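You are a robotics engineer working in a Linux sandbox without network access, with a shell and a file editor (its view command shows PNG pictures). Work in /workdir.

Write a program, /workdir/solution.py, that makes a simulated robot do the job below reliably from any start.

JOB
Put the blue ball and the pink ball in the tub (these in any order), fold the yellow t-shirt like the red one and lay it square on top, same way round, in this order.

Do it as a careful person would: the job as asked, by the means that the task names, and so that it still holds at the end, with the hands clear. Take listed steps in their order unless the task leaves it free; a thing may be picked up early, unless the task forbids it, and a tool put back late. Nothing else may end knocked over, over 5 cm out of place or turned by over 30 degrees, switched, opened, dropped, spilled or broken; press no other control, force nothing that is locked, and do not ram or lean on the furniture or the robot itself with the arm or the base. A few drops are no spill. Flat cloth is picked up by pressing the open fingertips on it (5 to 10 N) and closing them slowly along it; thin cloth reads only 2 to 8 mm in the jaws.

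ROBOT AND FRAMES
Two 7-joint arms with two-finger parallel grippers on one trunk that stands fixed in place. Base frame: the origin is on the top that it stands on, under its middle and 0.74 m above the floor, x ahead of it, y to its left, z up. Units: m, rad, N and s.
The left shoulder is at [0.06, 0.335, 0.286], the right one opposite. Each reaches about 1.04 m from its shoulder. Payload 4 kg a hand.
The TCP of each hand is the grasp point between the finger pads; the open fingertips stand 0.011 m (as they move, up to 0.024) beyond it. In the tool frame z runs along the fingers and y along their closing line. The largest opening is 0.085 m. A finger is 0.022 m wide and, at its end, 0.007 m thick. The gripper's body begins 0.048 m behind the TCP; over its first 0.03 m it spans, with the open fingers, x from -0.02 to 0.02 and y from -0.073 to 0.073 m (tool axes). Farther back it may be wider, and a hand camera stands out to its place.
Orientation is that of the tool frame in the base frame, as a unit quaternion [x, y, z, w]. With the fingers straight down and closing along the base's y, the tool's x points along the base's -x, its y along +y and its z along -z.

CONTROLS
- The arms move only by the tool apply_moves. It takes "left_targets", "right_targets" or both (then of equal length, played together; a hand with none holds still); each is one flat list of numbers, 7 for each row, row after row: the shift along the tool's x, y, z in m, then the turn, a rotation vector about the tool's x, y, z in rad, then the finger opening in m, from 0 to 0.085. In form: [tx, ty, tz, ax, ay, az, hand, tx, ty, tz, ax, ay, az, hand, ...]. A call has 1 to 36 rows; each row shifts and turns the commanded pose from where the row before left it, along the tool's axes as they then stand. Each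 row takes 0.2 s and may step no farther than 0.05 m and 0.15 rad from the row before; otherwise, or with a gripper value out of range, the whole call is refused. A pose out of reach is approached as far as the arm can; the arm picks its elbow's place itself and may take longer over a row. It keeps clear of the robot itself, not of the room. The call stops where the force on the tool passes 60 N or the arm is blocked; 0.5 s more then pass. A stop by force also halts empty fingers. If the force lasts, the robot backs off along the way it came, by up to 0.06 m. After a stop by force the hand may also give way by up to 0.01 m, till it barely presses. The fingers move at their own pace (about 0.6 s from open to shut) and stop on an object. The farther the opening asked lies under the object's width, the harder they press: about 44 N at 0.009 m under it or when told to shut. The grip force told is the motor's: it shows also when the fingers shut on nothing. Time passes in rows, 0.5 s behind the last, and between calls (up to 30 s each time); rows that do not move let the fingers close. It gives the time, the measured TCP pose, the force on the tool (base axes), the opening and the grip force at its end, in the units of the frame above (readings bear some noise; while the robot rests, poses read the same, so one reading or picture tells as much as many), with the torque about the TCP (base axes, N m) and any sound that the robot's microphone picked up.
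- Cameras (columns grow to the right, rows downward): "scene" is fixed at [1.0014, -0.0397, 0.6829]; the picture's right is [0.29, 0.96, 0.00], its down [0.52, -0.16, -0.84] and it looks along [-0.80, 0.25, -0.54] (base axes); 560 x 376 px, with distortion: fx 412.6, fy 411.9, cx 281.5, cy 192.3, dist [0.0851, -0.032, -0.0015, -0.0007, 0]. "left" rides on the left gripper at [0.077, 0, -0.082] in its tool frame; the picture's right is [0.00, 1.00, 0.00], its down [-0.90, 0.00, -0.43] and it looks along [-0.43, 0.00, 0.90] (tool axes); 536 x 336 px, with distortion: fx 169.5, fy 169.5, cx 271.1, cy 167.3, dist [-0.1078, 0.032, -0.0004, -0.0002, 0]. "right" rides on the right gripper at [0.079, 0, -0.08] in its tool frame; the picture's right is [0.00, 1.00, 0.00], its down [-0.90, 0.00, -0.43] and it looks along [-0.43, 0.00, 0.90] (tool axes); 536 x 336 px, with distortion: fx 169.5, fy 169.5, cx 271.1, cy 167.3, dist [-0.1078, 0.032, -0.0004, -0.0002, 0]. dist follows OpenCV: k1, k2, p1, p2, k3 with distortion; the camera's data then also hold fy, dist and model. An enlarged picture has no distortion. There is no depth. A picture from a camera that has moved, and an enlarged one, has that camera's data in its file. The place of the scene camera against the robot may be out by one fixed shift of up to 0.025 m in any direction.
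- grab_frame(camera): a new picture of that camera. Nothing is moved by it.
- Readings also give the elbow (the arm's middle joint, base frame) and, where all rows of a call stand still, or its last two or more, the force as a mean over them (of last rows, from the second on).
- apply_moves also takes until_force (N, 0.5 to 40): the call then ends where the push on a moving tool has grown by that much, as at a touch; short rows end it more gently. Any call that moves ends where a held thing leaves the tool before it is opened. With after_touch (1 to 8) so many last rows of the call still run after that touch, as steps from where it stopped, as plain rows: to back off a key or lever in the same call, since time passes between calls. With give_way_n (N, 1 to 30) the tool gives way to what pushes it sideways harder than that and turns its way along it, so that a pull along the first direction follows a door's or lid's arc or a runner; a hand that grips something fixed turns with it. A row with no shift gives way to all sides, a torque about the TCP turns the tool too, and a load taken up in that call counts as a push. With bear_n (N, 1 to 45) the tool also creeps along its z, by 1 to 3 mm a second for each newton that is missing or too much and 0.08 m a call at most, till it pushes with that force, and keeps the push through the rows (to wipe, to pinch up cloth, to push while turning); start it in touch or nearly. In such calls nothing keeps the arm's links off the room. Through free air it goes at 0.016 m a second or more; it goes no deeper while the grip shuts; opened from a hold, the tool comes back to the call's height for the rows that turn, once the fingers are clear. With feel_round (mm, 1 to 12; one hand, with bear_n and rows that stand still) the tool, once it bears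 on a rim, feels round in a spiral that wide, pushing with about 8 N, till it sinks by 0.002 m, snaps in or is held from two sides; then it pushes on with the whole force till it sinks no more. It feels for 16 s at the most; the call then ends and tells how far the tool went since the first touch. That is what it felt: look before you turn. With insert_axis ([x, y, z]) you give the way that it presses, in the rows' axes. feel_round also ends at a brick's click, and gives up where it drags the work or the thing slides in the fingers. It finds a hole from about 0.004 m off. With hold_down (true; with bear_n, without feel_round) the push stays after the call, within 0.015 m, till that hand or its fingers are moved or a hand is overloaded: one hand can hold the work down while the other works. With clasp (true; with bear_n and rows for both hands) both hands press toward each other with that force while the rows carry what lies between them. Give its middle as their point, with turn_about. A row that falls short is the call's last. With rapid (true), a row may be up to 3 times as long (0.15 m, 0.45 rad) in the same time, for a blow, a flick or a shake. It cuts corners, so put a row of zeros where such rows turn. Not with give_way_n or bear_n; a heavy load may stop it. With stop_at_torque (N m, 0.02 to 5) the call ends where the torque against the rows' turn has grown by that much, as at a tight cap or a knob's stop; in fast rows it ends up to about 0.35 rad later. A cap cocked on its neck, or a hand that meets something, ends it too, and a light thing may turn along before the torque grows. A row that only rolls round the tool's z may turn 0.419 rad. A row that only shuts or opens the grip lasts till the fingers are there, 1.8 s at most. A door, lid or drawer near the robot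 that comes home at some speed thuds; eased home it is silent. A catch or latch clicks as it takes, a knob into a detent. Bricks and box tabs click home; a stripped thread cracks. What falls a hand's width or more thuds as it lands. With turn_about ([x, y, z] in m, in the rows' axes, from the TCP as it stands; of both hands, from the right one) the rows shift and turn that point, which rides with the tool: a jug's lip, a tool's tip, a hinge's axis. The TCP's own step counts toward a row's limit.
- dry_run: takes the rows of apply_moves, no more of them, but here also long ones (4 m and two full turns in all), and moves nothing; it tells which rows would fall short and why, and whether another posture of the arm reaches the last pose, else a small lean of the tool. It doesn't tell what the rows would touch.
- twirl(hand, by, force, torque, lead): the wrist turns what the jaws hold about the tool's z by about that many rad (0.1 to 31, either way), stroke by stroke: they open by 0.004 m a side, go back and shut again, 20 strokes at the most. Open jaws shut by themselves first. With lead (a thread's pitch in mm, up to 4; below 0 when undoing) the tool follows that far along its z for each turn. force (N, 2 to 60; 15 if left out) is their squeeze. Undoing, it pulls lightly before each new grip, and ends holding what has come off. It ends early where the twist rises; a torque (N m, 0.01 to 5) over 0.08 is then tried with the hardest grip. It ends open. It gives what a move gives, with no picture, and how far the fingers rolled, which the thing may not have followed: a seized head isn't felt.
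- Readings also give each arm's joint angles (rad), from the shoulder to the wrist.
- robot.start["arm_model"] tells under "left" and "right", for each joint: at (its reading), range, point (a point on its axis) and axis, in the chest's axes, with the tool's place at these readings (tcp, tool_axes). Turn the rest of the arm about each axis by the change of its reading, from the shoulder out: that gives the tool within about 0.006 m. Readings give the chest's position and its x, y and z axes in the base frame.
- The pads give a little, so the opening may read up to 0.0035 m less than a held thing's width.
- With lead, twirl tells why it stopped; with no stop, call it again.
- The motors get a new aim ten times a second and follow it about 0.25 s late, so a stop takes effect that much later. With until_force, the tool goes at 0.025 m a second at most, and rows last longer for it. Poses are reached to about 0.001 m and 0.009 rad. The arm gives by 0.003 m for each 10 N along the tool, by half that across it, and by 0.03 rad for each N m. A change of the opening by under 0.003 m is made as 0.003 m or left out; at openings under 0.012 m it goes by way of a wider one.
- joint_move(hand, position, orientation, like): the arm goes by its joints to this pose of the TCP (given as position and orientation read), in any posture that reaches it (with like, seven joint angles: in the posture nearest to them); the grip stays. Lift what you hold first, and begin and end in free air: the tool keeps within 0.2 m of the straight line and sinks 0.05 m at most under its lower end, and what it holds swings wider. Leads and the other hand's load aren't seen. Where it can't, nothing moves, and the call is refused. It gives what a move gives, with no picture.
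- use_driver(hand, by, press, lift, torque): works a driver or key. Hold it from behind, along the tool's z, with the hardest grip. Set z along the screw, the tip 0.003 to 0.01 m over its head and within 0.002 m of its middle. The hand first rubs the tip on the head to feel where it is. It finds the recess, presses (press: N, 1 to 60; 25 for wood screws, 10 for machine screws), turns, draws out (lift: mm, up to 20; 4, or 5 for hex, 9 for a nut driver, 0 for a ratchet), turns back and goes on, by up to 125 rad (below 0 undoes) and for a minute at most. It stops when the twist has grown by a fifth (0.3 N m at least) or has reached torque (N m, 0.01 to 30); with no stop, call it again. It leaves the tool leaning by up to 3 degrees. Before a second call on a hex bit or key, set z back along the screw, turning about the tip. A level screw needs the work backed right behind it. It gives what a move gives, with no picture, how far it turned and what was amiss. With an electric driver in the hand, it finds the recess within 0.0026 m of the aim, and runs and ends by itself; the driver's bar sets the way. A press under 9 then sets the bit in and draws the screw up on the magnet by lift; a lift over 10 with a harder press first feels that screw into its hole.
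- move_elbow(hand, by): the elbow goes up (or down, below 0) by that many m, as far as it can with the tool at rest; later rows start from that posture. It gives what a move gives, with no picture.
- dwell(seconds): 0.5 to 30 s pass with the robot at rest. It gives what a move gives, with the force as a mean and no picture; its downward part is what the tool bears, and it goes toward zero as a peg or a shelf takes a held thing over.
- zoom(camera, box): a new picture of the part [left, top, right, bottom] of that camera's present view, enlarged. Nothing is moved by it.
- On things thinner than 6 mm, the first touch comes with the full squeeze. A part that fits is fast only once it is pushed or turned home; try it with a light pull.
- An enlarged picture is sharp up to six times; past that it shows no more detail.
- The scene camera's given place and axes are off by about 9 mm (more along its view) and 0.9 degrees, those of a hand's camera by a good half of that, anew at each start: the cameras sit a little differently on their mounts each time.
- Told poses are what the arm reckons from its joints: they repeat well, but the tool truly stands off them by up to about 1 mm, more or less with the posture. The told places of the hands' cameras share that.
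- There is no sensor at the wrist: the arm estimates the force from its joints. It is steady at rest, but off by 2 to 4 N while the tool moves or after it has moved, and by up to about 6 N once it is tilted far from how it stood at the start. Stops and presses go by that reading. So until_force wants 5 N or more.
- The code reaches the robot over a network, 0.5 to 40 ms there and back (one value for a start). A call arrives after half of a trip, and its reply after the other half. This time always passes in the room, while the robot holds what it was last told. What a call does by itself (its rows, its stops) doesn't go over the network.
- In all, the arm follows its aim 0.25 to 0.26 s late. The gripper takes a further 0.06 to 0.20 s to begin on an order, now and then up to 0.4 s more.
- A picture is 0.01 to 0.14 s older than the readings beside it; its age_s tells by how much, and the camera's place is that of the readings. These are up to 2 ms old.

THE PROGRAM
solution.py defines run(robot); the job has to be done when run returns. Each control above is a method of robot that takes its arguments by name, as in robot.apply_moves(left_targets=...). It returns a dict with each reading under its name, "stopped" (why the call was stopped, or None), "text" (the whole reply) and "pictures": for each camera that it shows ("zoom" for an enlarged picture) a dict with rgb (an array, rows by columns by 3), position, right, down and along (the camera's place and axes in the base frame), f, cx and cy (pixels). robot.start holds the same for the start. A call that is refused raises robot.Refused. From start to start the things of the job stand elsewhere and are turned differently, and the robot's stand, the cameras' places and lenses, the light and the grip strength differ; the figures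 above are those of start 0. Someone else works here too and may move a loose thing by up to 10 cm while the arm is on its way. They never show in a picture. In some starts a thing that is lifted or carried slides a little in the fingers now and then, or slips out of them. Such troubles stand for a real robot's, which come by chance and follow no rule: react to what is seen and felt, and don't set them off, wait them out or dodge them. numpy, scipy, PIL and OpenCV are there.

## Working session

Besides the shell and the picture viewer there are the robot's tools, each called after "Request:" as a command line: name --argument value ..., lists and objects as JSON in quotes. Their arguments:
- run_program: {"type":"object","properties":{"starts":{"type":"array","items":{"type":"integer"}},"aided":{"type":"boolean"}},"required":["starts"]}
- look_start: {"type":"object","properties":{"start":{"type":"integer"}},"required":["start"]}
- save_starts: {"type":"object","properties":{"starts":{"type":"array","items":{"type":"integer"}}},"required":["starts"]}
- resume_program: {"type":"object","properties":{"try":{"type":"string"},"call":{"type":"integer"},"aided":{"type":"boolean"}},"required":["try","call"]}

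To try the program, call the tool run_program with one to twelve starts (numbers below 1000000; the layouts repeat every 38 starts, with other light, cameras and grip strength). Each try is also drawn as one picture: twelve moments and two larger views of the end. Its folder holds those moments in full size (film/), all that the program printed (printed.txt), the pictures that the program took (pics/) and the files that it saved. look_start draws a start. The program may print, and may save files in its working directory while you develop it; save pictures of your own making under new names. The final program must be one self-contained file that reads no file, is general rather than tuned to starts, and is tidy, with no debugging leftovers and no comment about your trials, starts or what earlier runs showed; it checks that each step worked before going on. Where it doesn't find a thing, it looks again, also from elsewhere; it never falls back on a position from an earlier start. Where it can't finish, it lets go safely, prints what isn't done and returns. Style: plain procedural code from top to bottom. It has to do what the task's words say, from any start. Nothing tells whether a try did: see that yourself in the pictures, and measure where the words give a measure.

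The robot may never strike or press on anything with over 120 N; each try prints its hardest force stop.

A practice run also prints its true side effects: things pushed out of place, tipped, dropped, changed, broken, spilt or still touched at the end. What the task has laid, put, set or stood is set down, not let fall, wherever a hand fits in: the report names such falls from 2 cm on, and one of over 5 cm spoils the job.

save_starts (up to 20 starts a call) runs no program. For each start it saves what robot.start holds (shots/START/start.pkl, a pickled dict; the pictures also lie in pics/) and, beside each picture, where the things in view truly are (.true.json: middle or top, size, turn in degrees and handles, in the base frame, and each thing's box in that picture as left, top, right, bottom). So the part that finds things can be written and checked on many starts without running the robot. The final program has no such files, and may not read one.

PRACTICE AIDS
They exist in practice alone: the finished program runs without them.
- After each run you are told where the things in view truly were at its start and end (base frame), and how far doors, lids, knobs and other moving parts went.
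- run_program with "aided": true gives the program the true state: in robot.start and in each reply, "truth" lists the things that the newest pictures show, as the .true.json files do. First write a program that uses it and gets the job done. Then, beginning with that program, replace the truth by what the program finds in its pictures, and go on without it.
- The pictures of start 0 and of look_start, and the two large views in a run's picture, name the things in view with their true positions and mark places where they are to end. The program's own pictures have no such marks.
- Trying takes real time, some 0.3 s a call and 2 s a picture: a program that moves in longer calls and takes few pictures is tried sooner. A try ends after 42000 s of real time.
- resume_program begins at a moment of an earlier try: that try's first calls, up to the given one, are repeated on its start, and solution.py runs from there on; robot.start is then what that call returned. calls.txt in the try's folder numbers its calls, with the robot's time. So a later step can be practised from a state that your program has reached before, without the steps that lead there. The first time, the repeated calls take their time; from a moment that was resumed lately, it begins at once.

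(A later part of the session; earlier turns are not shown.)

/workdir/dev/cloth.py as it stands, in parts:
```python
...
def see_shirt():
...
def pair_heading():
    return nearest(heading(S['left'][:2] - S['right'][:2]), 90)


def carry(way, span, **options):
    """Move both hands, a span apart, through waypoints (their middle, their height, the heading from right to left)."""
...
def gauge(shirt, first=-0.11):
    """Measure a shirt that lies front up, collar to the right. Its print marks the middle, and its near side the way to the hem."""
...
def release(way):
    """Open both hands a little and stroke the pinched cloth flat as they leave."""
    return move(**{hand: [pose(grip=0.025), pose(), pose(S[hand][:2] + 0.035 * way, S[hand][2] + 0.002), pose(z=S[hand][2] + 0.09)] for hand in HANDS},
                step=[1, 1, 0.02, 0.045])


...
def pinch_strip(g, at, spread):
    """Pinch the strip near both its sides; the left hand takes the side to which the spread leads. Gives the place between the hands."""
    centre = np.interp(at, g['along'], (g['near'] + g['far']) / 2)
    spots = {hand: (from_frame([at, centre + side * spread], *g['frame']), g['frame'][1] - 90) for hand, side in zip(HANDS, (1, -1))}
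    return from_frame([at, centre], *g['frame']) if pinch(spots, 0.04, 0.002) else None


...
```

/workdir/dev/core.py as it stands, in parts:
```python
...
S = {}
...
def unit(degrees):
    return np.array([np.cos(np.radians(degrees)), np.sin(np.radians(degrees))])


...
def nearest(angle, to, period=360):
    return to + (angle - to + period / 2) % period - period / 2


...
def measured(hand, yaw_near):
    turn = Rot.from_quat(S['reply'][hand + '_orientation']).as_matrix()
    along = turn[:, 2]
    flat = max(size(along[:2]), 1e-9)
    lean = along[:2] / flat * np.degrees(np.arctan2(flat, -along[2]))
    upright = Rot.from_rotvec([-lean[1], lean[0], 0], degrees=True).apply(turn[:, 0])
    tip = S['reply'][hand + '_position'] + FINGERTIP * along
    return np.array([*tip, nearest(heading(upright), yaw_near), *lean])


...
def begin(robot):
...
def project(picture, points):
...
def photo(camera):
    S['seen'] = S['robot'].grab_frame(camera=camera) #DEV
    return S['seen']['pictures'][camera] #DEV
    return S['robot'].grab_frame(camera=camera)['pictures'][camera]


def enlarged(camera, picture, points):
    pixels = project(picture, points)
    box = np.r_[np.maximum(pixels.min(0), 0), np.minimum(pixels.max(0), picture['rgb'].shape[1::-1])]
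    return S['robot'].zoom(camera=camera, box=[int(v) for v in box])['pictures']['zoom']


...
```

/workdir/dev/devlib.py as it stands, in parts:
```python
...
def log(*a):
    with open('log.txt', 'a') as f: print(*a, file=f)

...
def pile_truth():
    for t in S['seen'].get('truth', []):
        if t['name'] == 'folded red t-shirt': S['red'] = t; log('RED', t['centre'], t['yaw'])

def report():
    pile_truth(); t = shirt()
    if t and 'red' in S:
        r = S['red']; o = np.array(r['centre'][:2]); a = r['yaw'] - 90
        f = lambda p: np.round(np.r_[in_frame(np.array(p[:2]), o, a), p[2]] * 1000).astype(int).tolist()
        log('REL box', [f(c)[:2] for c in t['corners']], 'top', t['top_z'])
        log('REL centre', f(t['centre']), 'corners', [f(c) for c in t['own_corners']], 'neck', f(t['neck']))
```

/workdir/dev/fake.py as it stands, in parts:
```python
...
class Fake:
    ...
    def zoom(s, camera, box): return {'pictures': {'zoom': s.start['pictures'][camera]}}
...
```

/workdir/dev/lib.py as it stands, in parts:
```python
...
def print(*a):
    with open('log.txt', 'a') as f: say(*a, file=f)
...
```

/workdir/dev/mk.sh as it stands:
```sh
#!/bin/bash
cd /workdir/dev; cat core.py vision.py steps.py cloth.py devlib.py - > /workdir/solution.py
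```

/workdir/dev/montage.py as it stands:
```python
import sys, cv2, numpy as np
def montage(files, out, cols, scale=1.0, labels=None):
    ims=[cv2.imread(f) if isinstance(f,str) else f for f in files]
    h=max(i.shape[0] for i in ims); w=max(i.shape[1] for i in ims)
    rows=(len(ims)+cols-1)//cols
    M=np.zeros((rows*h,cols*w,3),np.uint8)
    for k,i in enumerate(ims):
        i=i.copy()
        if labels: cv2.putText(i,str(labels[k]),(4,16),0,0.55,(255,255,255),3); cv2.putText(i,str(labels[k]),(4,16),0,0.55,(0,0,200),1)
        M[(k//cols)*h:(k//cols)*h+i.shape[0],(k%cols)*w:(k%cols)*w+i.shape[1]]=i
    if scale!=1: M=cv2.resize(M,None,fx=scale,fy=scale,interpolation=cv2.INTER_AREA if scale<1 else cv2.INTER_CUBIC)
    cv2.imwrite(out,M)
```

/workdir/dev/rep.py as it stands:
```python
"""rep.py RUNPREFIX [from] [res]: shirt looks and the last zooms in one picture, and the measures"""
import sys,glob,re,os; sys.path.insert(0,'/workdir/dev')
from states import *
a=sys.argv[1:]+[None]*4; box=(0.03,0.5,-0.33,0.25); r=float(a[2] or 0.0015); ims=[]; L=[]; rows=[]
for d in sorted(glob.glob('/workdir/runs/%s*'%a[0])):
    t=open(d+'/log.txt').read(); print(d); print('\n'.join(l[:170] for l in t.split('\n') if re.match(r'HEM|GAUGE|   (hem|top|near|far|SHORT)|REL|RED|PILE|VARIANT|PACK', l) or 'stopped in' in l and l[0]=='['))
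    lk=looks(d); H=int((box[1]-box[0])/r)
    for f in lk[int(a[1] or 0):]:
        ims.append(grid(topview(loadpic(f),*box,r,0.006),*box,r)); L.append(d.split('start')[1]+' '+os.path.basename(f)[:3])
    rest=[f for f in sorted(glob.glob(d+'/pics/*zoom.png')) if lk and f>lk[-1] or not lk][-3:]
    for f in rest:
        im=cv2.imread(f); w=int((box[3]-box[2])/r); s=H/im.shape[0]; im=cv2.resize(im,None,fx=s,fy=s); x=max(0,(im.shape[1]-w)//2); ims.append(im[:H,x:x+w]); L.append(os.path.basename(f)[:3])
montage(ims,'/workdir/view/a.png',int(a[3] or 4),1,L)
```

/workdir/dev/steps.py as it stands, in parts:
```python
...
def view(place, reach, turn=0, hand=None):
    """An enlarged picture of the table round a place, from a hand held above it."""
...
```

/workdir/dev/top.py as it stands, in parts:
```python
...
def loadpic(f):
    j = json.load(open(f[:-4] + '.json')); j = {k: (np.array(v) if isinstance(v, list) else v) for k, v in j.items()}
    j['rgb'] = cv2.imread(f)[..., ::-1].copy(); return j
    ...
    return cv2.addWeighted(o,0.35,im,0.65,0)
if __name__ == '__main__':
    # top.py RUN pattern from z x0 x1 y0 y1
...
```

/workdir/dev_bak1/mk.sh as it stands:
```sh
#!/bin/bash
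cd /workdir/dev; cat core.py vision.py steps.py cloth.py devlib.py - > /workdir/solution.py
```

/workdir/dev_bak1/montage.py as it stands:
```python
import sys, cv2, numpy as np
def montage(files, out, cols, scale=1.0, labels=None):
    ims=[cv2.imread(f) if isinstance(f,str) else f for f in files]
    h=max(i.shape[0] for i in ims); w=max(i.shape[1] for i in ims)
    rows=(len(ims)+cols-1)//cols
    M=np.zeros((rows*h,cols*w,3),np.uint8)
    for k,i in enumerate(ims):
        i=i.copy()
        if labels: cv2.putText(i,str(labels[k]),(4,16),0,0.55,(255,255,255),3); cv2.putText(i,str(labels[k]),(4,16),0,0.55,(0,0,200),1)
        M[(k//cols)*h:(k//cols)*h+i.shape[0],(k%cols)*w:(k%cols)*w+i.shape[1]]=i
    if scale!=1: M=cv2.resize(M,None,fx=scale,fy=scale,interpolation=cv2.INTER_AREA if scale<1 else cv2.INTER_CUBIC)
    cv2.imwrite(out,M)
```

```bash
cd /workdir/dev && python3 rep.py 034; cut -c1-200 /workdir/runs/034_start25/log.txt | grep -v "stops so far"
```

```text
/workdir/runs/034_start25
PILE [ 0.131  0.547 12.265  0.206  0.175]
PILE [  0.288   0.267 -32.005   0.208   0.178]
PILE [ 0.3    0.261 90.     0.204  0.174]
RED [0.301, 0.256, 0.031] 180.0
GAUGE [ 0.295 -0.158] 92 print 0.0044 hem 0 238 237 235 232 233 231 | top 0 180 181 178 182 185 170 | near 102 92 89 93 92 92 | far 80 79 79 80 80 81 |
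RED [0.296, 0.317, 0.031] -175.0
REL box [[-165, -89], [35, -92], [40, 62], [-132, 114]] top 0.082
REL centre [-65, -3, 53] corners [[-144, -41, 27], [-146, 34, 23], [-79, 50, 57], [-105, -10, 57]] neck [-152, 0, 17]
   ELBOW left 0.16 0.17 -> [0.16 0.17] 0.8 s
[t=198.2 n=3 real -0s strain 0.000@0] 
     L [0.18, 0.528, 0.366] yaw 20 lean [7.0, 3.0] err [1.0, 0.0, -1.0] w=0.0851 F=[0.6, -0.7, 0.2] q7=-14 elb [-0.13, 0.12, -0.02]
PILE [ 0.131  0.547 12.265  0.206  0.175]
SLIDE [[0.131, 0.547, 12.265], [0.291, 0.257, -32.735]] 40 [-6. -8.] 0.0
   ELBOW left 0.18 0.18 -> [0.18 0.14] 1.3 s
[t=202.2 n=11 real 4s strain 0.000@0] 
     L [0.161, 0.586, 0.037] yaw 52 lean [-6.0, -8.0] err [1.0, -2.0, -0.0] w=0.0851 F=[-0.5, -0.2, -0.1] q7=38 elb [-0.16, 0.09, -0.06]
   ELBOW left 0.19 0.22 -> [0.06 0.09] 2.0 s
[t=212.0 n=36 real 13s strain 0.000@0] 
     L [0.34, 0.293, 0.037] yaw 7 lean [-10.0, -1.0] err [-1.0, -1.0, -14.0] w=0.0864 F=[-1.0, 6.0, 14.8] q7=36 elb [0.02, 0.07, -0.02]
[t=212.9 n=2 real 2s strain 0.000@0] 
     L [0.34, 0.263, 0.037] yaw 7 lean [-10.0, -1.0] err [-1.0, -1.0, -14.0] w=0.0864 F=[-0.2, 5.3, 10.7] q7=39 elb [0.03, 0.07, -0.02]
[t=214.0 n=3 real 2s strain 0.000@0] 
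     L [0.352, 0.263, 0.102] yaw 7 lean [-10.0, -1.0] err [-0.0, -2.0, -5.0] w=0.0851 F=[0.1, -0.7, -1.1] q7=32 elb [0.02, 0.07, -0.01]
[t=216.4 n=9 real 2s strain 0.002@9] 
     L [0.227, 0.4, 0.366] yaw 0 lean [8.0, 0.0] err [1.0, 2.0, -6.0] w=0.0851 F=[0.8, -2.4, -0.7] q7=-33 elb [0.01, -0.01, 0.0]
PILE [  0.288   0.267 -32.005   0.208   0.178]
TURN [np.float64(466.6), np.float64(4984.0), np.float64(2.7), np.float64(57.8)]
[t=226.2 n=36 real 12s strain 0.002@9] 
     L [0.201, 0.363, 0.008] yaw -83 lean [-24.0, 1.0] err [-0.0, -3.0, -5.0] w=0.0 F=[-0.7, 0.1, 0.4] q7=-99 elb [0.01, -0.03, -0.01]
     R [0.374, 0.171, 0.008] yaw 97 lean [-3.0, 3.0] err [0.0, 0.0, 1.0] w=0.0 F=[-1.0, -0.8, 1.8] q7=53 elb [-0.03, 0.02, 0.0]
[t=229.8 n=15 real 7s strain 0.002@0] 
     L [0.169, 0.214, 0.008] yaw -11 lean [-5.0, 20.0] err [-1.0, -4.0, -2.0] w=0.0 F=[-0.9, 0.3, -0.7] q7=5 elb [-0.11, -0.07, -0.03]
     R [0.406, 0.32, 0.008] yaw 169 lean [-26.0, 29.0] err [-0.0, 0.0, -0.0] w=0.0 F=[-0.5, 0.5, 1.5] q7=133 elb [0.03, -0.03, -0.0]
   ELBOW left 0.14 0.16 -> [0.05 0.03] 2.1 s
[t=233.9 n=7 real 5s strain 0.018@11] 
     L [0.157, 0.192, 0.14] yaw 0 lean [1.0, 18.0] err [-0.0, -1.0, -2.0] w=0.0 F=[-0.4, -1.8, -1.3] q7=67 elb [-0.02, -0.01, 0.0]
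     R [0.419, 0.342, 0.14] yaw 180 lean [-22.0, 33.0] err [-1.0, 1.0, 0.0] w=0.0 F=[-0.7, 0.7, 0.1] q7=138 elb [0.03, -0.03, -0.0]
[t=237.9 n=14 real 3s strain 0.000@11] 
     L [0.182, 0.267, 0.221] yaw 0 lean [-0.0, 7.0] err [0.0, 0.0, -4.0] w=0.0308 F=[0.4, -2.7, -1.4] q7=65 elb [0.09, 0.08, -0.02]
     R [0.397, 0.061, 0.193] yaw 115 lean [-8.0, 13.0] err [-1.0, 0.0, -0.0] w=0.0157 F=[-0.1, 2.5, 1.1] q7=83 elb [0.0, -0.0, 0.0]
   ELBOW left 0.12 0.41 -> [0.02 0.27] 2.1 s
[t=243.5 n=12 real 4s strain 0.000@0] 
     L [0.205, 0.336, 0.297] yaw 0 lean [1.0, 3.0] err [1.0, 2.0, -4.0] w=0.0595 F=[0.3, -1.6, -0.9] q7=28 elb [0.04, 0.13, -0.02]
     R [0.378, -0.198, 0.241] yaw 55 lean [-4.0, 5.0] err [-1.0, 0.0, 0.0] w=0.0276 F=[0.8, 0.1, 2.0] q7=45 elb [-0.01, 0.02, 0.0]
   ELBOW left 0.13 0.26 -> [0.01 0.12] 2.0 s
[t=248.5 n=12 real 3s strain 0.002@9] 
     L [0.227, 0.4, 0.366] yaw 0 lean [8.0, 0.0] err [1.0, 3.0, -5.0] w=0.0851 F=[0.7, -1.9, -0.8] q7=-10 elb [-0.03, 0.11, -0.01]
     R [0.36, -0.436, 0.286] yaw 0 lean [0.0, 0.0] err [-1.0, 1.0, 0.0] w=0.0409 F=[0.4, 0.8, 2.8] q7=21 elb [-0.0, 0.01, -0.0]
PILE [ 0.3    0.261 90.     0.204  0.174]
RED [0.301, 0.256, 0.031] 180.0
[t=252.6 n=13 real 4s strain 0.002@9] 
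     L [0.36, 0.436, 0.286] yaw 0 lean [0.0, 0.0] err [1.0, 1.0, -7.0] w=0.0403 F=[-0.4, -2.2, -0.1] q7=-23 elb [0.01, -0.01, -0.0]
     R [0.202, 0.0, 0.366] yaw 0 lean [8.0, 0.0] err [-0.0, -0.0, -1.0] w=0.0851 F=[-0.2, 1.7, 1.2] q7=-76 elb [0.02, -0.01, -0.0]
SHIRT [0.288, -0.149, 0.009] [[0.296, 0.075, 0.002], [0.244, 0.072, 0.003], [0.244, -0.198, 0.008], [0.291, -0.248, 0.001]] neck [0.304, -0.342, 0.002] open 0.49 top 0.031
GAUGE [ 0.295 -0.158] 92 print 0.0044 hem 0 238 237 235 232 233 231 | top 0 180 181 178 182 185 170 | near 102 92 89 93 92 92 | far 80 79 79 80 80 81 |
[t=258.5 n=22 real 21s strain 0.000@36] 
     L [0.35, -0.124, 0.004] yaw 17 lean [-29.0, -9.0] err [-2.0, -5.0, 5.0] w=0.0035 F=[-2.8, 0.5, 6.7] q7=43 elb [0.0, -0.0, 0.0]
     R [0.226, -0.129, 0.002] yaw -43 lean [-11.0, 10.0] err [4.0, 1.0, 4.0] w=0.0024 F=[2.9, 2.4, 14.2] q7=-50 elb [0.03, -0.05, -0.0]
[t=263.7 n=22 real 60s strain 0.000@36] 
     L [0.364, 0.351, 0.062] yaw 15 lean [-12.0, -10.0] err [-2.0, -4.0, -5.0] w=0.0035 F=[-4.4, -2.2, 1.7] q7=-17 elb [0.02, -0.04, -0.01]
     R [0.236, 0.351, 0.062] yaw -45 lean [-5.0, 13.0] err [3.0, -1.0, -0.0] w=0.0024 F=[4.5, 0.9, 0.8] q7=-110 elb [-0.0, 0.0, 0.0]
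[t=265.8 n=6 real 21s strain 0.000@36] 
     L [0.364, 0.386, 0.152] yaw 15 lean [-11.0, -11.0] err [0.0, -2.0, -6.0] w=0.0248 F=[-0.8, -0.8, -1.0] q7=-16 elb [0.02, -0.03, -0.0]
     R [0.236, 0.386, 0.152] yaw -45 lean [-9.0, 16.0] err [1.0, -1.0, -1.0] w=0.0252 F=[-3.2, 1.8, 1.3] q7=-111 elb [0.0, 0.0, 0.0]
[t=271.5 n=21 real 4s strain 0.000@36] 
     L [0.237, 0.261, 0.366] yaw 0 lean [8.0, 0.0] err [1.0, 3.0, -3.0] w=0.0851 F=[1.1, -0.9, -1.3] q7=18 elb [-0.02, -0.04, -0.0]
     R [0.36, -0.436, 0.286] yaw 0 lean [0.0, 0.0] err [-0.0, 1.0, 0.0] w=0.0385 F=[-3.6, 1.0, 1.9] q7=21 elb [-0.0, 0.01, -0.0]
RED [0.296, 0.317, 0.031] -175.0
SHIRT [0.305, 0.253, 0.053] [[0.349, 0.177, 0.027], [0.275, 0.169, 0.023], [0.253, 0.234, 0.057], [0.315, 0.213, 0.057]] neck [0.309, 0.166, 0.017] open 0.26 top 0.082
REL box [[-165, -89], [35, -92], [40, 62], [-132, 114]] top 0.082
REL centre [-65, -3, 53] corners [[-144, -41, 27], [-146, 34, 23], [-79, 50, 57], [-105, -10, 57]] neck [-152, 0, 17]
```

View /workdir/runs/034_start25/film.png

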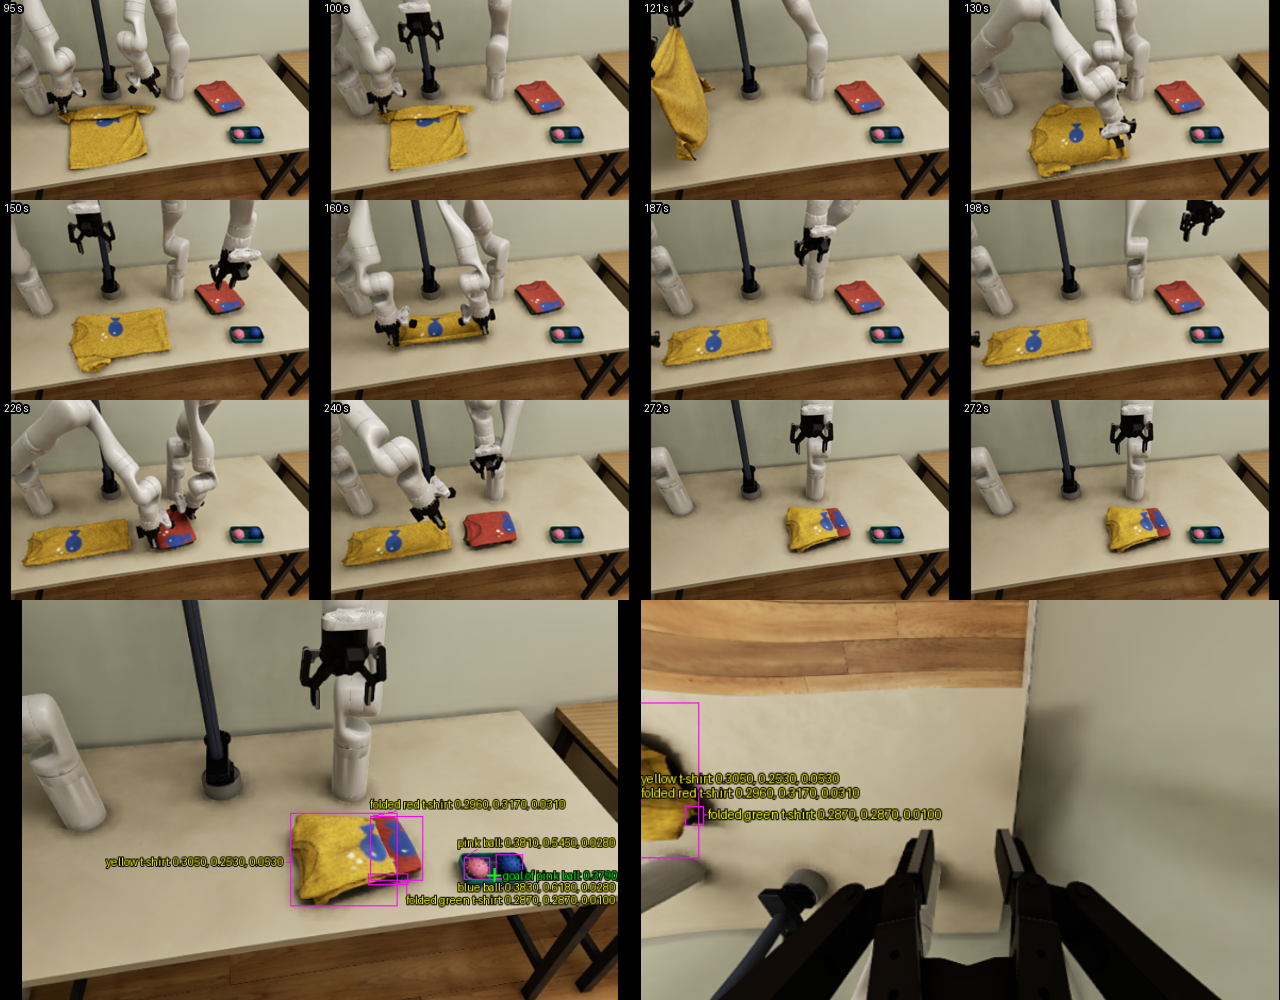

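View /workdir/view/a.png

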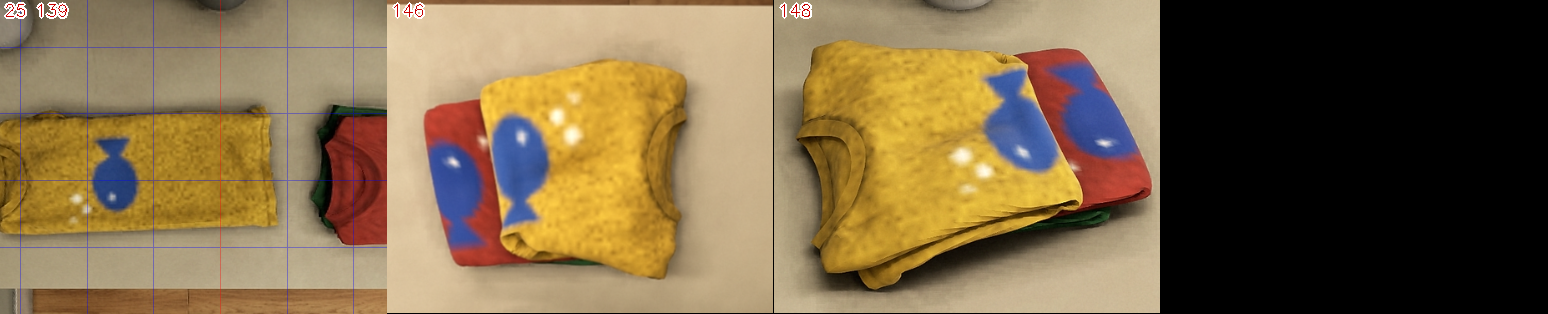

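```bash
cd /workdir/dev && tail -14 /workdir/runs/034_start25/calls.txt; cat > /tmp/body.py <<'E'
S0 = dict(fold=0.222, station=np.array([0.29, 0.25, 90]))
def side(c):
    enlarged('scene', photo('scene'), [[c[0] + d, c[1] + e, z] for d in (-0.1, 0.1) for e in (-0.25, 0.2) for z in (0, 0.22)])
def run(robot):
    begin(robot); S.update(S0)
    S['edge'] = 0.47; pile = S['pile'] = np.array([0.3, 0.259, 90])
    g = gauge(see_shirt())
    here = pinch_strip(g, g['top'].min() + S['fold'], -0.062)
    start, along = pair_heading(), unit(pile[2]); turn = nearest(pile[2] + 90, start, 180)
    carry([(here + a * unit(g['frame'][1]), z, start) for a, z in [(0.02, 0.07), (0.09, 0.11)]] + [(pile[:2] - 0.11 * along, 0.13, turn)], 0.128, step=0.03); side(pile); pile_truth()
    for part in ([(-0.05, 0.16), (0.0, 0.2)], [(0.05, 0.16)], [(0.08, 0.11), (0.092, 0.062)]):
        carry([(pile[:2] + a * along, z, turn) for a, z in part], 0.128, step=0.03); side(pile); pile_truth()
    release(along)
    view(S['pile'], 0.24); report(); side(pile)
E
./mk.sh < /tmp/body.py
```

```text
105 248.5 s apply_moves
106 248.5 s grab_frame
107 248.5 s zoom
108 252.6 s apply_moves
109 252.6 s grab_frame
110 252.6 s zoom
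111 258.5 s apply_moves
112 263.7 s apply_moves
113 265.8 s apply_moves
114 271.5 s apply_moves
115 271.5 s grab_frame
116 271.5 s zoom
117 271.5 s grab_frame
118 271.6 s zoom
```

Request:
resume_program --try "034_start25" --call 110 --aided true

```text
start 25: the program ran to its end; ended at 276 s after 22 calls; force stops 0; side effects: ld pile was pushed out of place; picture: runs/035_start25/film.png
truly, at the start (base frame, m): blue ball middle [0.311, 0.327, 0.024], turned 6.0 degrees; tub top [0.38, 0.583, 0.004], turned 82.0 degrees; pink ball middle [0.336, 0.225, 0.024], turned -5.0 degrees; yellow t-shirt middle [0.276, -0.096, 0.029], its own corners (two of the hem, then the upper outer ends) [[0.345, -0.065, 0.002], [0.314, -0.058, 0.001], [0.224, -0.13, 0.001], [0.357, -0.026, 0.002]], the middle of its top edge [0.344, -0.114, 0.036], 22% lying open; tub middle [0.38, 0.583, 0.015], turned 82.0 degrees; folded red t-shirt middle [0.127, 0.548, 0.031], turned 101.0 degrees; folded green t-shirt middle [0.116, 0.536, 0.01], turned 99.0 degrees
truly, at the end (base frame, m): blue ball middle [0.383, 0.618, 0.028], turned 79.0 degrees; tub top [0.379, 0.585, 0.004], turned 82.0 degrees; pink ball middle [0.381, 0.545, 0.028], turned -62.0 degrees; yellow t-shirt middle [0.294, 0.281, 0.054], its own corners (two of the hem, then the upper outer ends) [[0.366, 0.189, 0.046], [0.236, 0.216, 0.048], [0.214, 0.265, 0.056], [0.295, 0.23, 0.047]], the middle of its top edge [0.301, 0.158, 0.043], 32% lying open; folded red t-shirt middle [0.301, 0.256, 0.031], turned 180.0 degrees; folded green t-shirt middle [0.285, 0.243, 0.01], turned 174.0 degrees
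```

```bash
cd /workdir/dev && cat > seq.py <<'E'
"""seq.py RUN [from]: all zooms of a run in one picture"""
import sys,glob,re,os; sys.path.insert(0,'/workdir/dev')
from states import *
a=sys.argv[1:]+[None]*3; ims=[]; L=[]
for d in sorted(glob.glob('/workdir/runs/%s*'%a[0])):
    t=open(d+'/log.txt').read(); print(d); print('\n'.join(l[:170] for l in t.split('\n') if re.match(r'HEM|GAUGE|   (hem|top|near|far|SHORT)|REL|RED|PILE|VARIANT|PACK', l) or 'stopped in' in l and l[0]=='['))
    for f in sorted(glob.glob(d+'/pics/*zoom.png'))[int(a[1] or 0):]:
        im=cv2.imread(f); s=min(340/im.shape[0],480/im.shape[1]); im=cv2.resize(im,None,fx=s,fy=s,interpolation=cv2.INTER_AREA)
        o=np.zeros((340,480,3),np.uint8); o[:im.shape[0],:im.shape[1]]=im[:340,:480]; ims.append(o); L.append(os.path.basename(f)[:3])
montage(ims,'/workdir/view/a.png',int(a[2] or 3),1,L)
E
python3 seq.py 035 1
```

```text
/workdir/runs/035_start25
GAUGE [ 0.295 -0.158] 92 print 0.0044 hem 0 240 239 236 231 232 231 | top 0 180 181 178 183 184 169 | near 101 91 89 91 93 91 | far 79 79 79 79 78 78 |
RED [0.301, 0.256, 0.031] 180.0
RED [0.301, 0.256, 0.031] 180.0
RED [0.301, 0.256, 0.031] 180.0
RED [0.301, 0.256, 0.031] 180.0
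RED [0.301, 0.256, 0.031] 180.0
REL box [[118, -87], [136, 79], [-68, 104], [-97, -88]] top 0.082
REL centre [25, 7, 54] corners [[-67, -65, 46], [-40, 65, 48], [9, 87, 56], [-26, 6, 47]] neck [-98, 0, 43]
```

View /workdir/view/a.png

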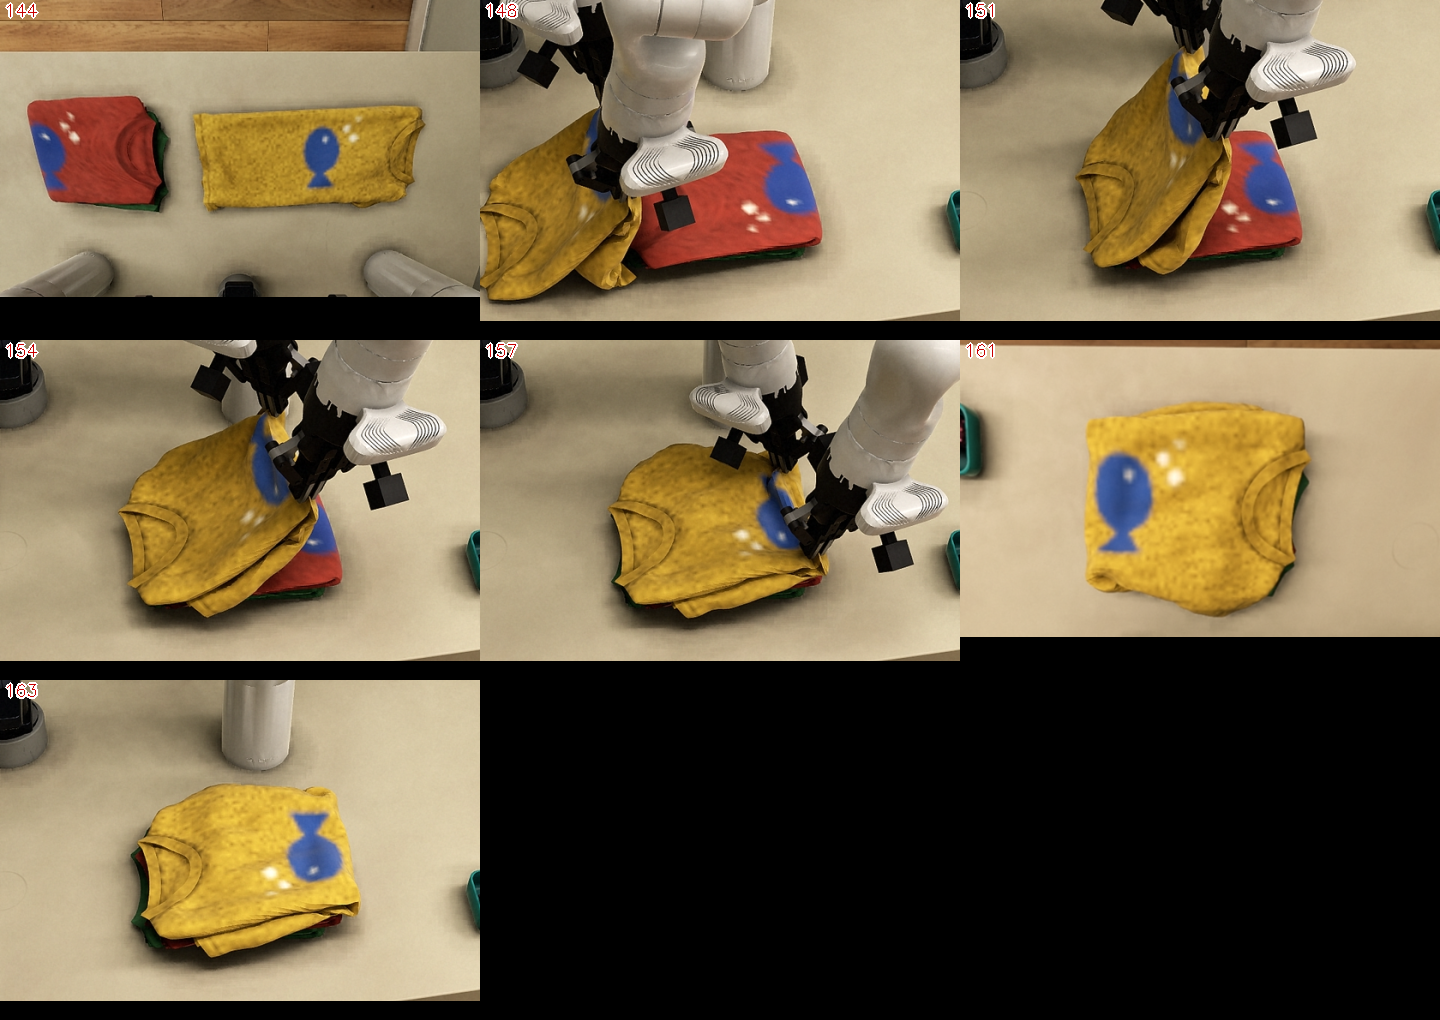

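```bash
cd /workdir/dev && cat > pack.py <<'E'
"""top views of the last pile looks in the true frame of the red shirt, and a look from the scene camera"""
import sys,glob,re,os; sys.path.insert(0,'/workdir/dev')
from top import *
def packview(f, c, yaw, z, r=0.0008, R=0.16):
    pic=loadpic(f); a=np.arange(-R,R,r); U,V=np.meshgrid(a,a,indexing='ij'); e1=unit(yaw-90); e2=unit(yaw)
    P=np.dstack([c[0]+U*e1[0]+V*e2[0], c[1]+U*e1[1]+V*e2[1], np.full_like(U,z)])
    uv=project(pic,P).astype(np.float32); im=cv2.remap(pic['rgb'],uv[...,0],uv[...,1],cv2.INTER_LINEAR)[...,::-1].copy()
    y=(im[...,0]<0.47*im[...,1])&(im[...,1]>0.6*im[...,2])&(im[...,2]>60); y=cv2.morphologyEx(y.astype(np.uint8),cv2.MORPH_OPEN,np.ones((3,3)))>0
    if y.any(): print('  seen extents along',np.round([U[y].min(),U[y].max()],3),'across',np.round([V[y].min(),V[y].max()],3))
    px=lambda u,v:(int((v+R)/r),int((u+R)/r))
    cv2.rectangle(im,px(-0.1145,-0.0945),px(0.1145,0.0945),(255,0,0),1)
    cv2.rectangle(im,px(-0.1395,-0.1195),px(0.1395,0.1195),(0,0,255),1)
    return im
if __name__=='__main__':
    ims=[]; L=[]
    for d in sorted(sum((glob.glob('/workdir/runs/%s*'%p) for p in sys.argv[1].split(',')),[])):
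        t=open(d+'/log.txt').read(); R=re.findall(r'RED (\[.*?\]) ([-\d.]+)\nSHIRT.*\n(REL.*\nREL.*)',t)
        zs=sorted(glob.glob(d+'/pics/*zoom.png')); hand=lambda f: json.load(open(f[:-4]+'.json'))['position'][0]<0.8
        for f,(c,y,rel) in zip([f for f in zs if hand(f)][-len(R):],R):
            print(d[14:],c,y,rel.replace('\n',' ')); ims.append(packview(f,eval(c),float(y),0.058)); L.append(d[14:])
        if zs and not hand(zs[-1]):
            im=cv2.imread(zs[-1]); s=400/min(im.shape[:2]); im=cv2.resize(im,None,fx=s,fy=s); y,x=(np.array(im.shape[:2])-400)//2; ims.append(im[y:y+400,x:x+400]); L.append('')
    montage(ims,'/workdir/view/a.png',int((sys.argv+[4])[2]),1,L)
E
python3 pack.py 034,035
```

```text
034_start25 [0.296, 0.317, 0.031] -175.0 REL box [[-165, -89], [35, -92], [40, 62], [-132, 114]] top 0.082 REL centre [-65, -3, 53] corners [[-144, -41, 27], [-146, 34, 23], [-79, 50, 57], [-105, -10, 57]] neck [-152, 0, 17]
  seen extents along [-0.158  0.038] across [-0.099  0.114]
035_start25 [0.301, 0.256, 0.031] 180.0 REL box [[118, -87], [136, 79], [-68, 104], [-97, -88]] top 0.082 REL centre [25, 7, 54] corners [[-67, -65, 46], [-40, 65, 48], [9, 87, 56], [-26, 6, 47]] neck [-98, 0, 43]
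  seen extents along [-0.11   0.132] across [-0.098  0.122]
```

View /workdir/view/a.png

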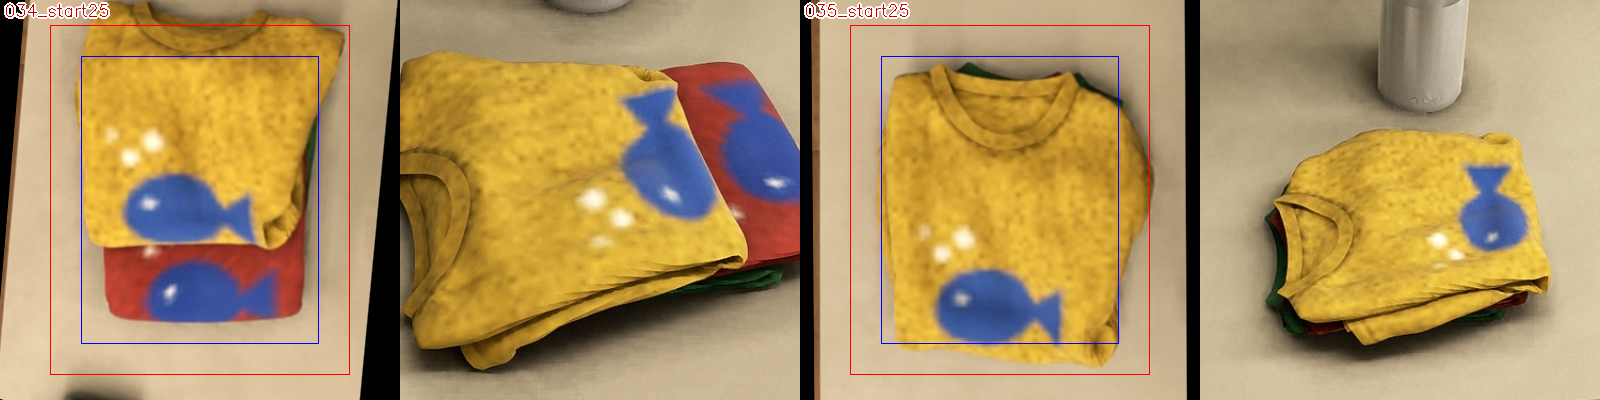

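```bash
cd /workdir/dev && cat > /tmp/body.py <<'E'
S0 = dict(fold=0.222, station=np.array([0.29, 0.25, 90]))
def side(c):
    enlarged('scene', photo('scene'), [[c[0] + d, c[1] + e, z] for d in (-0.1, 0.1) for e in (-0.35, 0.15) for z in (0, 0.2)])
def run(robot):
    begin(robot); S.update(S0)
    S['edge'] = 0.47; pile = S['pile'] = np.array([0.3, 0.259, 90])
    g = gauge(see_shirt())
    here = pinch_strip(g, g['top'].min() + S['fold'], -0.062)
    start, along = pair_heading(), unit(pile[2]); turn = nearest(pile[2] + 90, start, 180)
    for part in ([(-0.33, 0.02), (-0.29, 0.06), (-0.22, 0.08)], [(-0.13, 0.09)], [(-0.06, 0.125)], [(0.0, 0.175)], [(0.04, 0.15), (0.065, 0.11), (0.078, 0.062)]):
        carry([(pile[:2] + a * along, z, turn) for a, z in part], 0.128, step=0.03); side(pile); pile_truth()
    release(along)
    view(S['pile'], 0.24); report(); side(pile)
E
./mk.sh < /tmp/body.py
```

```text
(no output)
```

Request:
resume_program --try "034_start25" --call 110 --aided true

```text
start 25: the program ran to its end; ended at 277 s after 25 calls; force stops 0; side effects: ld pile was pushed out of place; picture: runs/036_start25/film.png
truly, at the start (base frame, m): blue ball middle [0.311, 0.327, 0.024], turned 6.0 degrees; tub top [0.38, 0.583, 0.004], turned 82.0 degrees; pink ball middle [0.336, 0.225, 0.024], turned -5.0 degrees; yellow t-shirt middle [0.276, -0.096, 0.029], its own corners (two of the hem, then the upper outer ends) [[0.345, -0.065, 0.002], [0.314, -0.058, 0.001], [0.224, -0.13, 0.001], [0.357, -0.026, 0.002]], the middle of its top edge [0.344, -0.114, 0.036], 22% lying open; tub middle [0.38, 0.583, 0.015], turned 82.0 degrees; folded red t-shirt middle [0.127, 0.548, 0.031], turned 101.0 degrees; folded green t-shirt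 middle [0.116, 0.536, 0.01], turned 99.0 degrees
truly, at the end (base frame, m): blue ball middle [0.383, 0.618, 0.028], turned 79.0 degrees; tub top [0.379, 0.585, 0.004], turned 82.0 degrees; pink ball middle [0.381, 0.545, 0.028], turned -62.0 degrees; yellow t-shirt middle [0.296, 0.249, 0.055], its own corners (two of the hem, then the upper outer ends) [[0.347, 0.153, 0.045], [0.244, 0.164, 0.047], [0.244, 0.253, 0.051], [0.281, 0.197, 0.051]], the middle of its top edge [0.302, 0.143, 0.034], 29% lying open; folded red t-shirt middle [0.301, 0.265, 0.031], turned -180.0 degrees; folded green t-shirt middle [0.285, 0.247, 0.01], turned 175.0 degrees
```

```bash
cd /workdir/dev && python3 pack.py 036; python3 seq.py 036 1
```

```text
036_start25 [0.301, 0.265, 0.031] -180.0 REL box [[82, -86], [91, 77], [-101, 106], [-127, -87]] top 0.08 REL centre [-16, 5, 55] corners [[-112, -46, 45], [-101, 57, 47], [-12, 57, 51], [-68, 20, 51]] neck [-122, -1, 34]
  seen extents along [-0.134  0.088] across [-0.093  0.113]
/workdir/runs/036_start25
GAUGE [ 0.295 -0.158] 92 print 0.0044 hem 0 238 239 235 232 232 232 | top 0 180 181 178 183 184 169 | near 101 91 89 91 93 91 | far 79 79 79 79 79 79 |
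RED [0.301, 0.256, 0.031] 180.0
RED [0.301, 0.256, 0.031] 180.0
RED [0.301, 0.256, 0.031] 180.0
RED [0.301, 0.265, 0.031] -180.0
RED [0.301, 0.265, 0.031] -180.0
RED [0.301, 0.265, 0.031] -180.0
REL box [[82, -86], [91, 77], [-101, 106], [-127, -87]] top 0.08
REL centre [-16, 5, 55] corners [[-112, -46, 45], [-101, 57, 47], [-12, 57, 51], [-68, 20, 51]] neck [-122, -1, 34]
```

View /workdir/view/a.png

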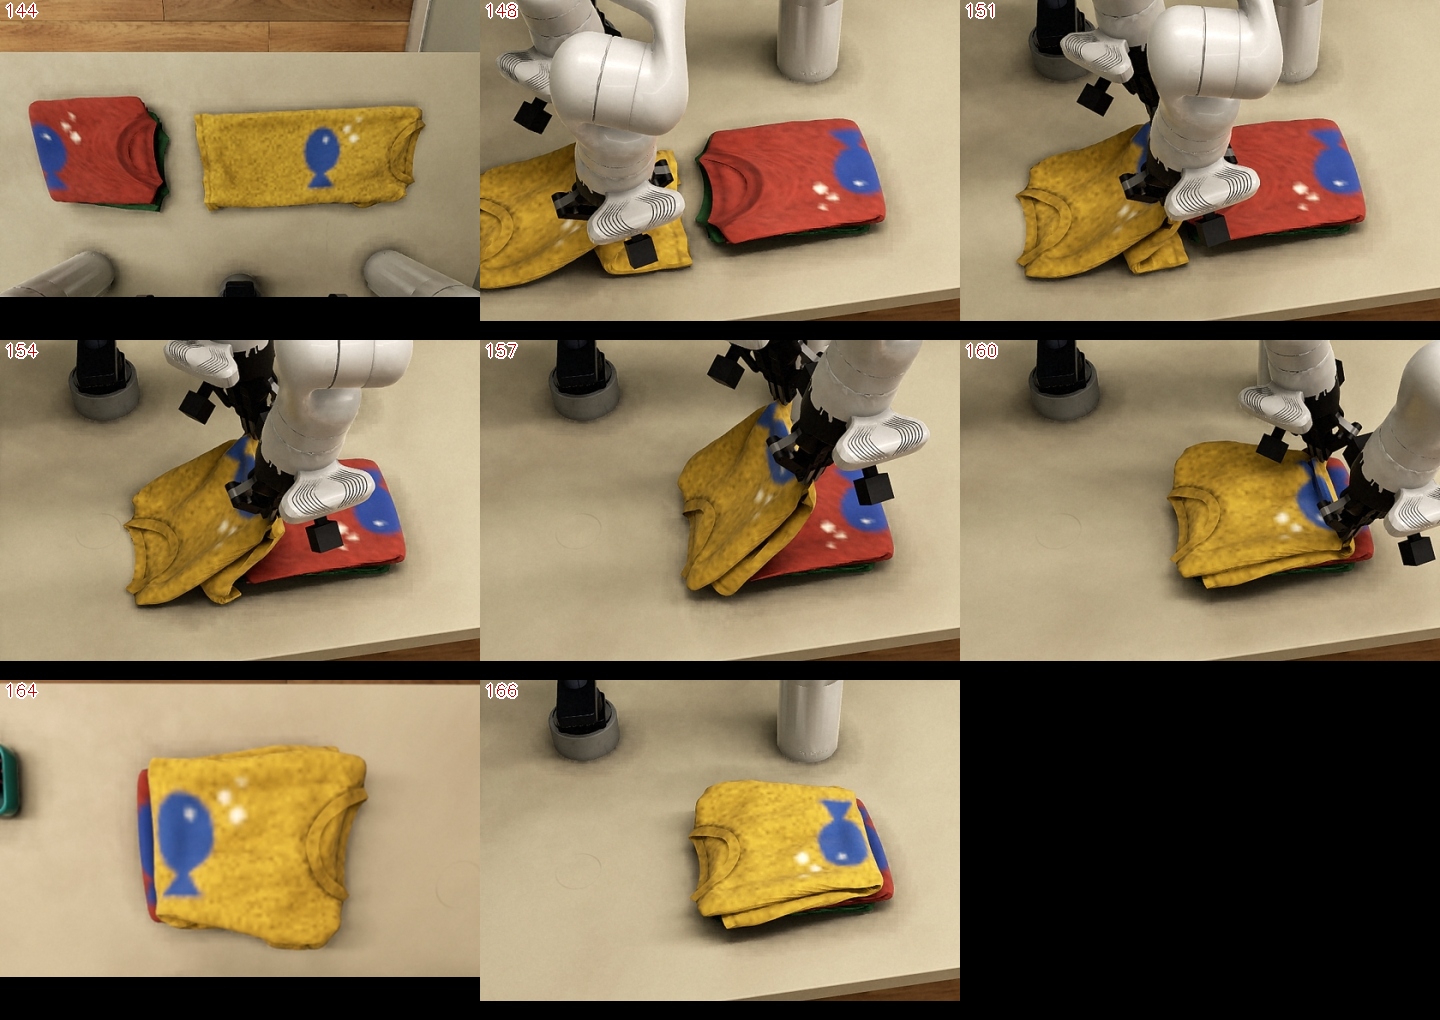

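```bash
cd /workdir/dev && cat top.py montage.py | head -50; python3 - <<'E'
import sys; sys.path.insert(0,'/workdir/dev')
from top import *
import pickle
ims=[];L=[]
for k in (37,7,30,23,32,22,16,2,10,29,19,15):
    d=pickle.load(open(f'/workdir/shots/{k}/start.pkl','rb'))
    ims.append(d['pictures']['scene']['rgb'][...,::-1].copy()); L.append(str(k))
montage(ims,'/workdir/view/a.png',4,0.7,L)
E
```

```text
import sys, json, glob; sys.path.insert(0,'/workdir/dev')
from core import *
from montage import *
def loadpic(f):
    j = json.load(open(f[:-4] + '.json')); j = {k: (np.array(v) if isinstance(v, list) else v) for k, v in j.items()}
    j['rgb'] = cv2.imread(f)[..., ::-1].copy(); return j
def topview(pic, x0,x1,y0,y1,res,z=0):
    xs=np.arange(x0,x1,res); ys=np.arange(y0,y1,res)
    X,Y=np.meshgrid(xs,ys,indexing='ij')
    uv=project(pic,np.stack([X,Y,np.full_like(X,z)],-1)).astype(np.float32)
    return cv2.remap(pic['rgb'],uv[...,0],uv[...,1],cv2.INTER_LINEAR)[...,::-1].copy()
def grid(im,x0,x1,y0,y1,res,d=0.1):
    o=im.copy()
    for x in np.arange(np.ceil(x0/d-1e-6)*d,x1,d):
        r=int(round((x-x0)/res)); cv2.line(o,(0,r),(im.shape[1],r),(255,0,0) if abs(x)>1e-6 else (0,0,255),1)
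    for y in np.arange(np.ceil(y0/d-1e-6)*d,y1,d):
        r=int(round((y-y0)/res)); cv2.line(o,(r,0),(r,im.shape[0]),(255,0,0) if abs(y)>1e-6 else (0,0,255),1)
    return cv2.addWeighted(o,0.35,im,0.65,0)
if __name__ == '__main__':
    # top.py RUN pattern from z x0 x1 y0 y1
    a = sys.argv[1:] + [None] * 9
    d = sorted(glob.glob('/workdir/runs/*'))[-1] if a[0] == '-' else glob.glob('/workdir/runs/%s*' % a[0])[0]
    fs = [f for f in sorted(glob.glob(d + '/pics/*%s*.png' % a[1])) if int(f.split('/')[-1][:3]) >= int(a[2] or 0)]
    box = [float(v) for v in a[4:8]] if a[4] else [0.0, 0.55, -0.3, 0.3]
    montage([grid(topview(loadpic(f), *box, 0.001, float(a[3] or 0.003)), *box, 0.001) for f in fs], '/workdir/view/a.png', 3, 1, [f.split('/')[-1] for f in fs])
import sys, cv2, numpy as np
def montage(files, out, cols, scale=1.0, labels=None):
    ims=[cv2.imread(f) if isinstance(f,str) else f for f in files]
    h=max(i.shape[0] for i in ims); w=max(i.shape[1] for i in ims)
    rows=(len(ims)+cols-1)//cols
    M=np.zeros((rows*h,cols*w,3),np.uint8)
    for k,i in enumerate(ims):
        i=i.copy()
        if labels: cv2.putText(i,str(labels[k]),(4,16),0,0.55,(255,255,255),3); cv2.putText(i,str(labels[k]),(4,16),0,0.55,(0,0,200),1)
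        M[(k//cols)*h:(k//cols)*h+i.shape[0],(k%cols)*w:(k%cols)*w+i.shape[1]]=i
    if scale!=1: M=cv2.resize(M,None,fx=scale,fy=scale,interpolation=cv2.INTER_AREA if scale<1 else cv2.INTER_CUBIC)
    cv2.imwrite(out,M)
```

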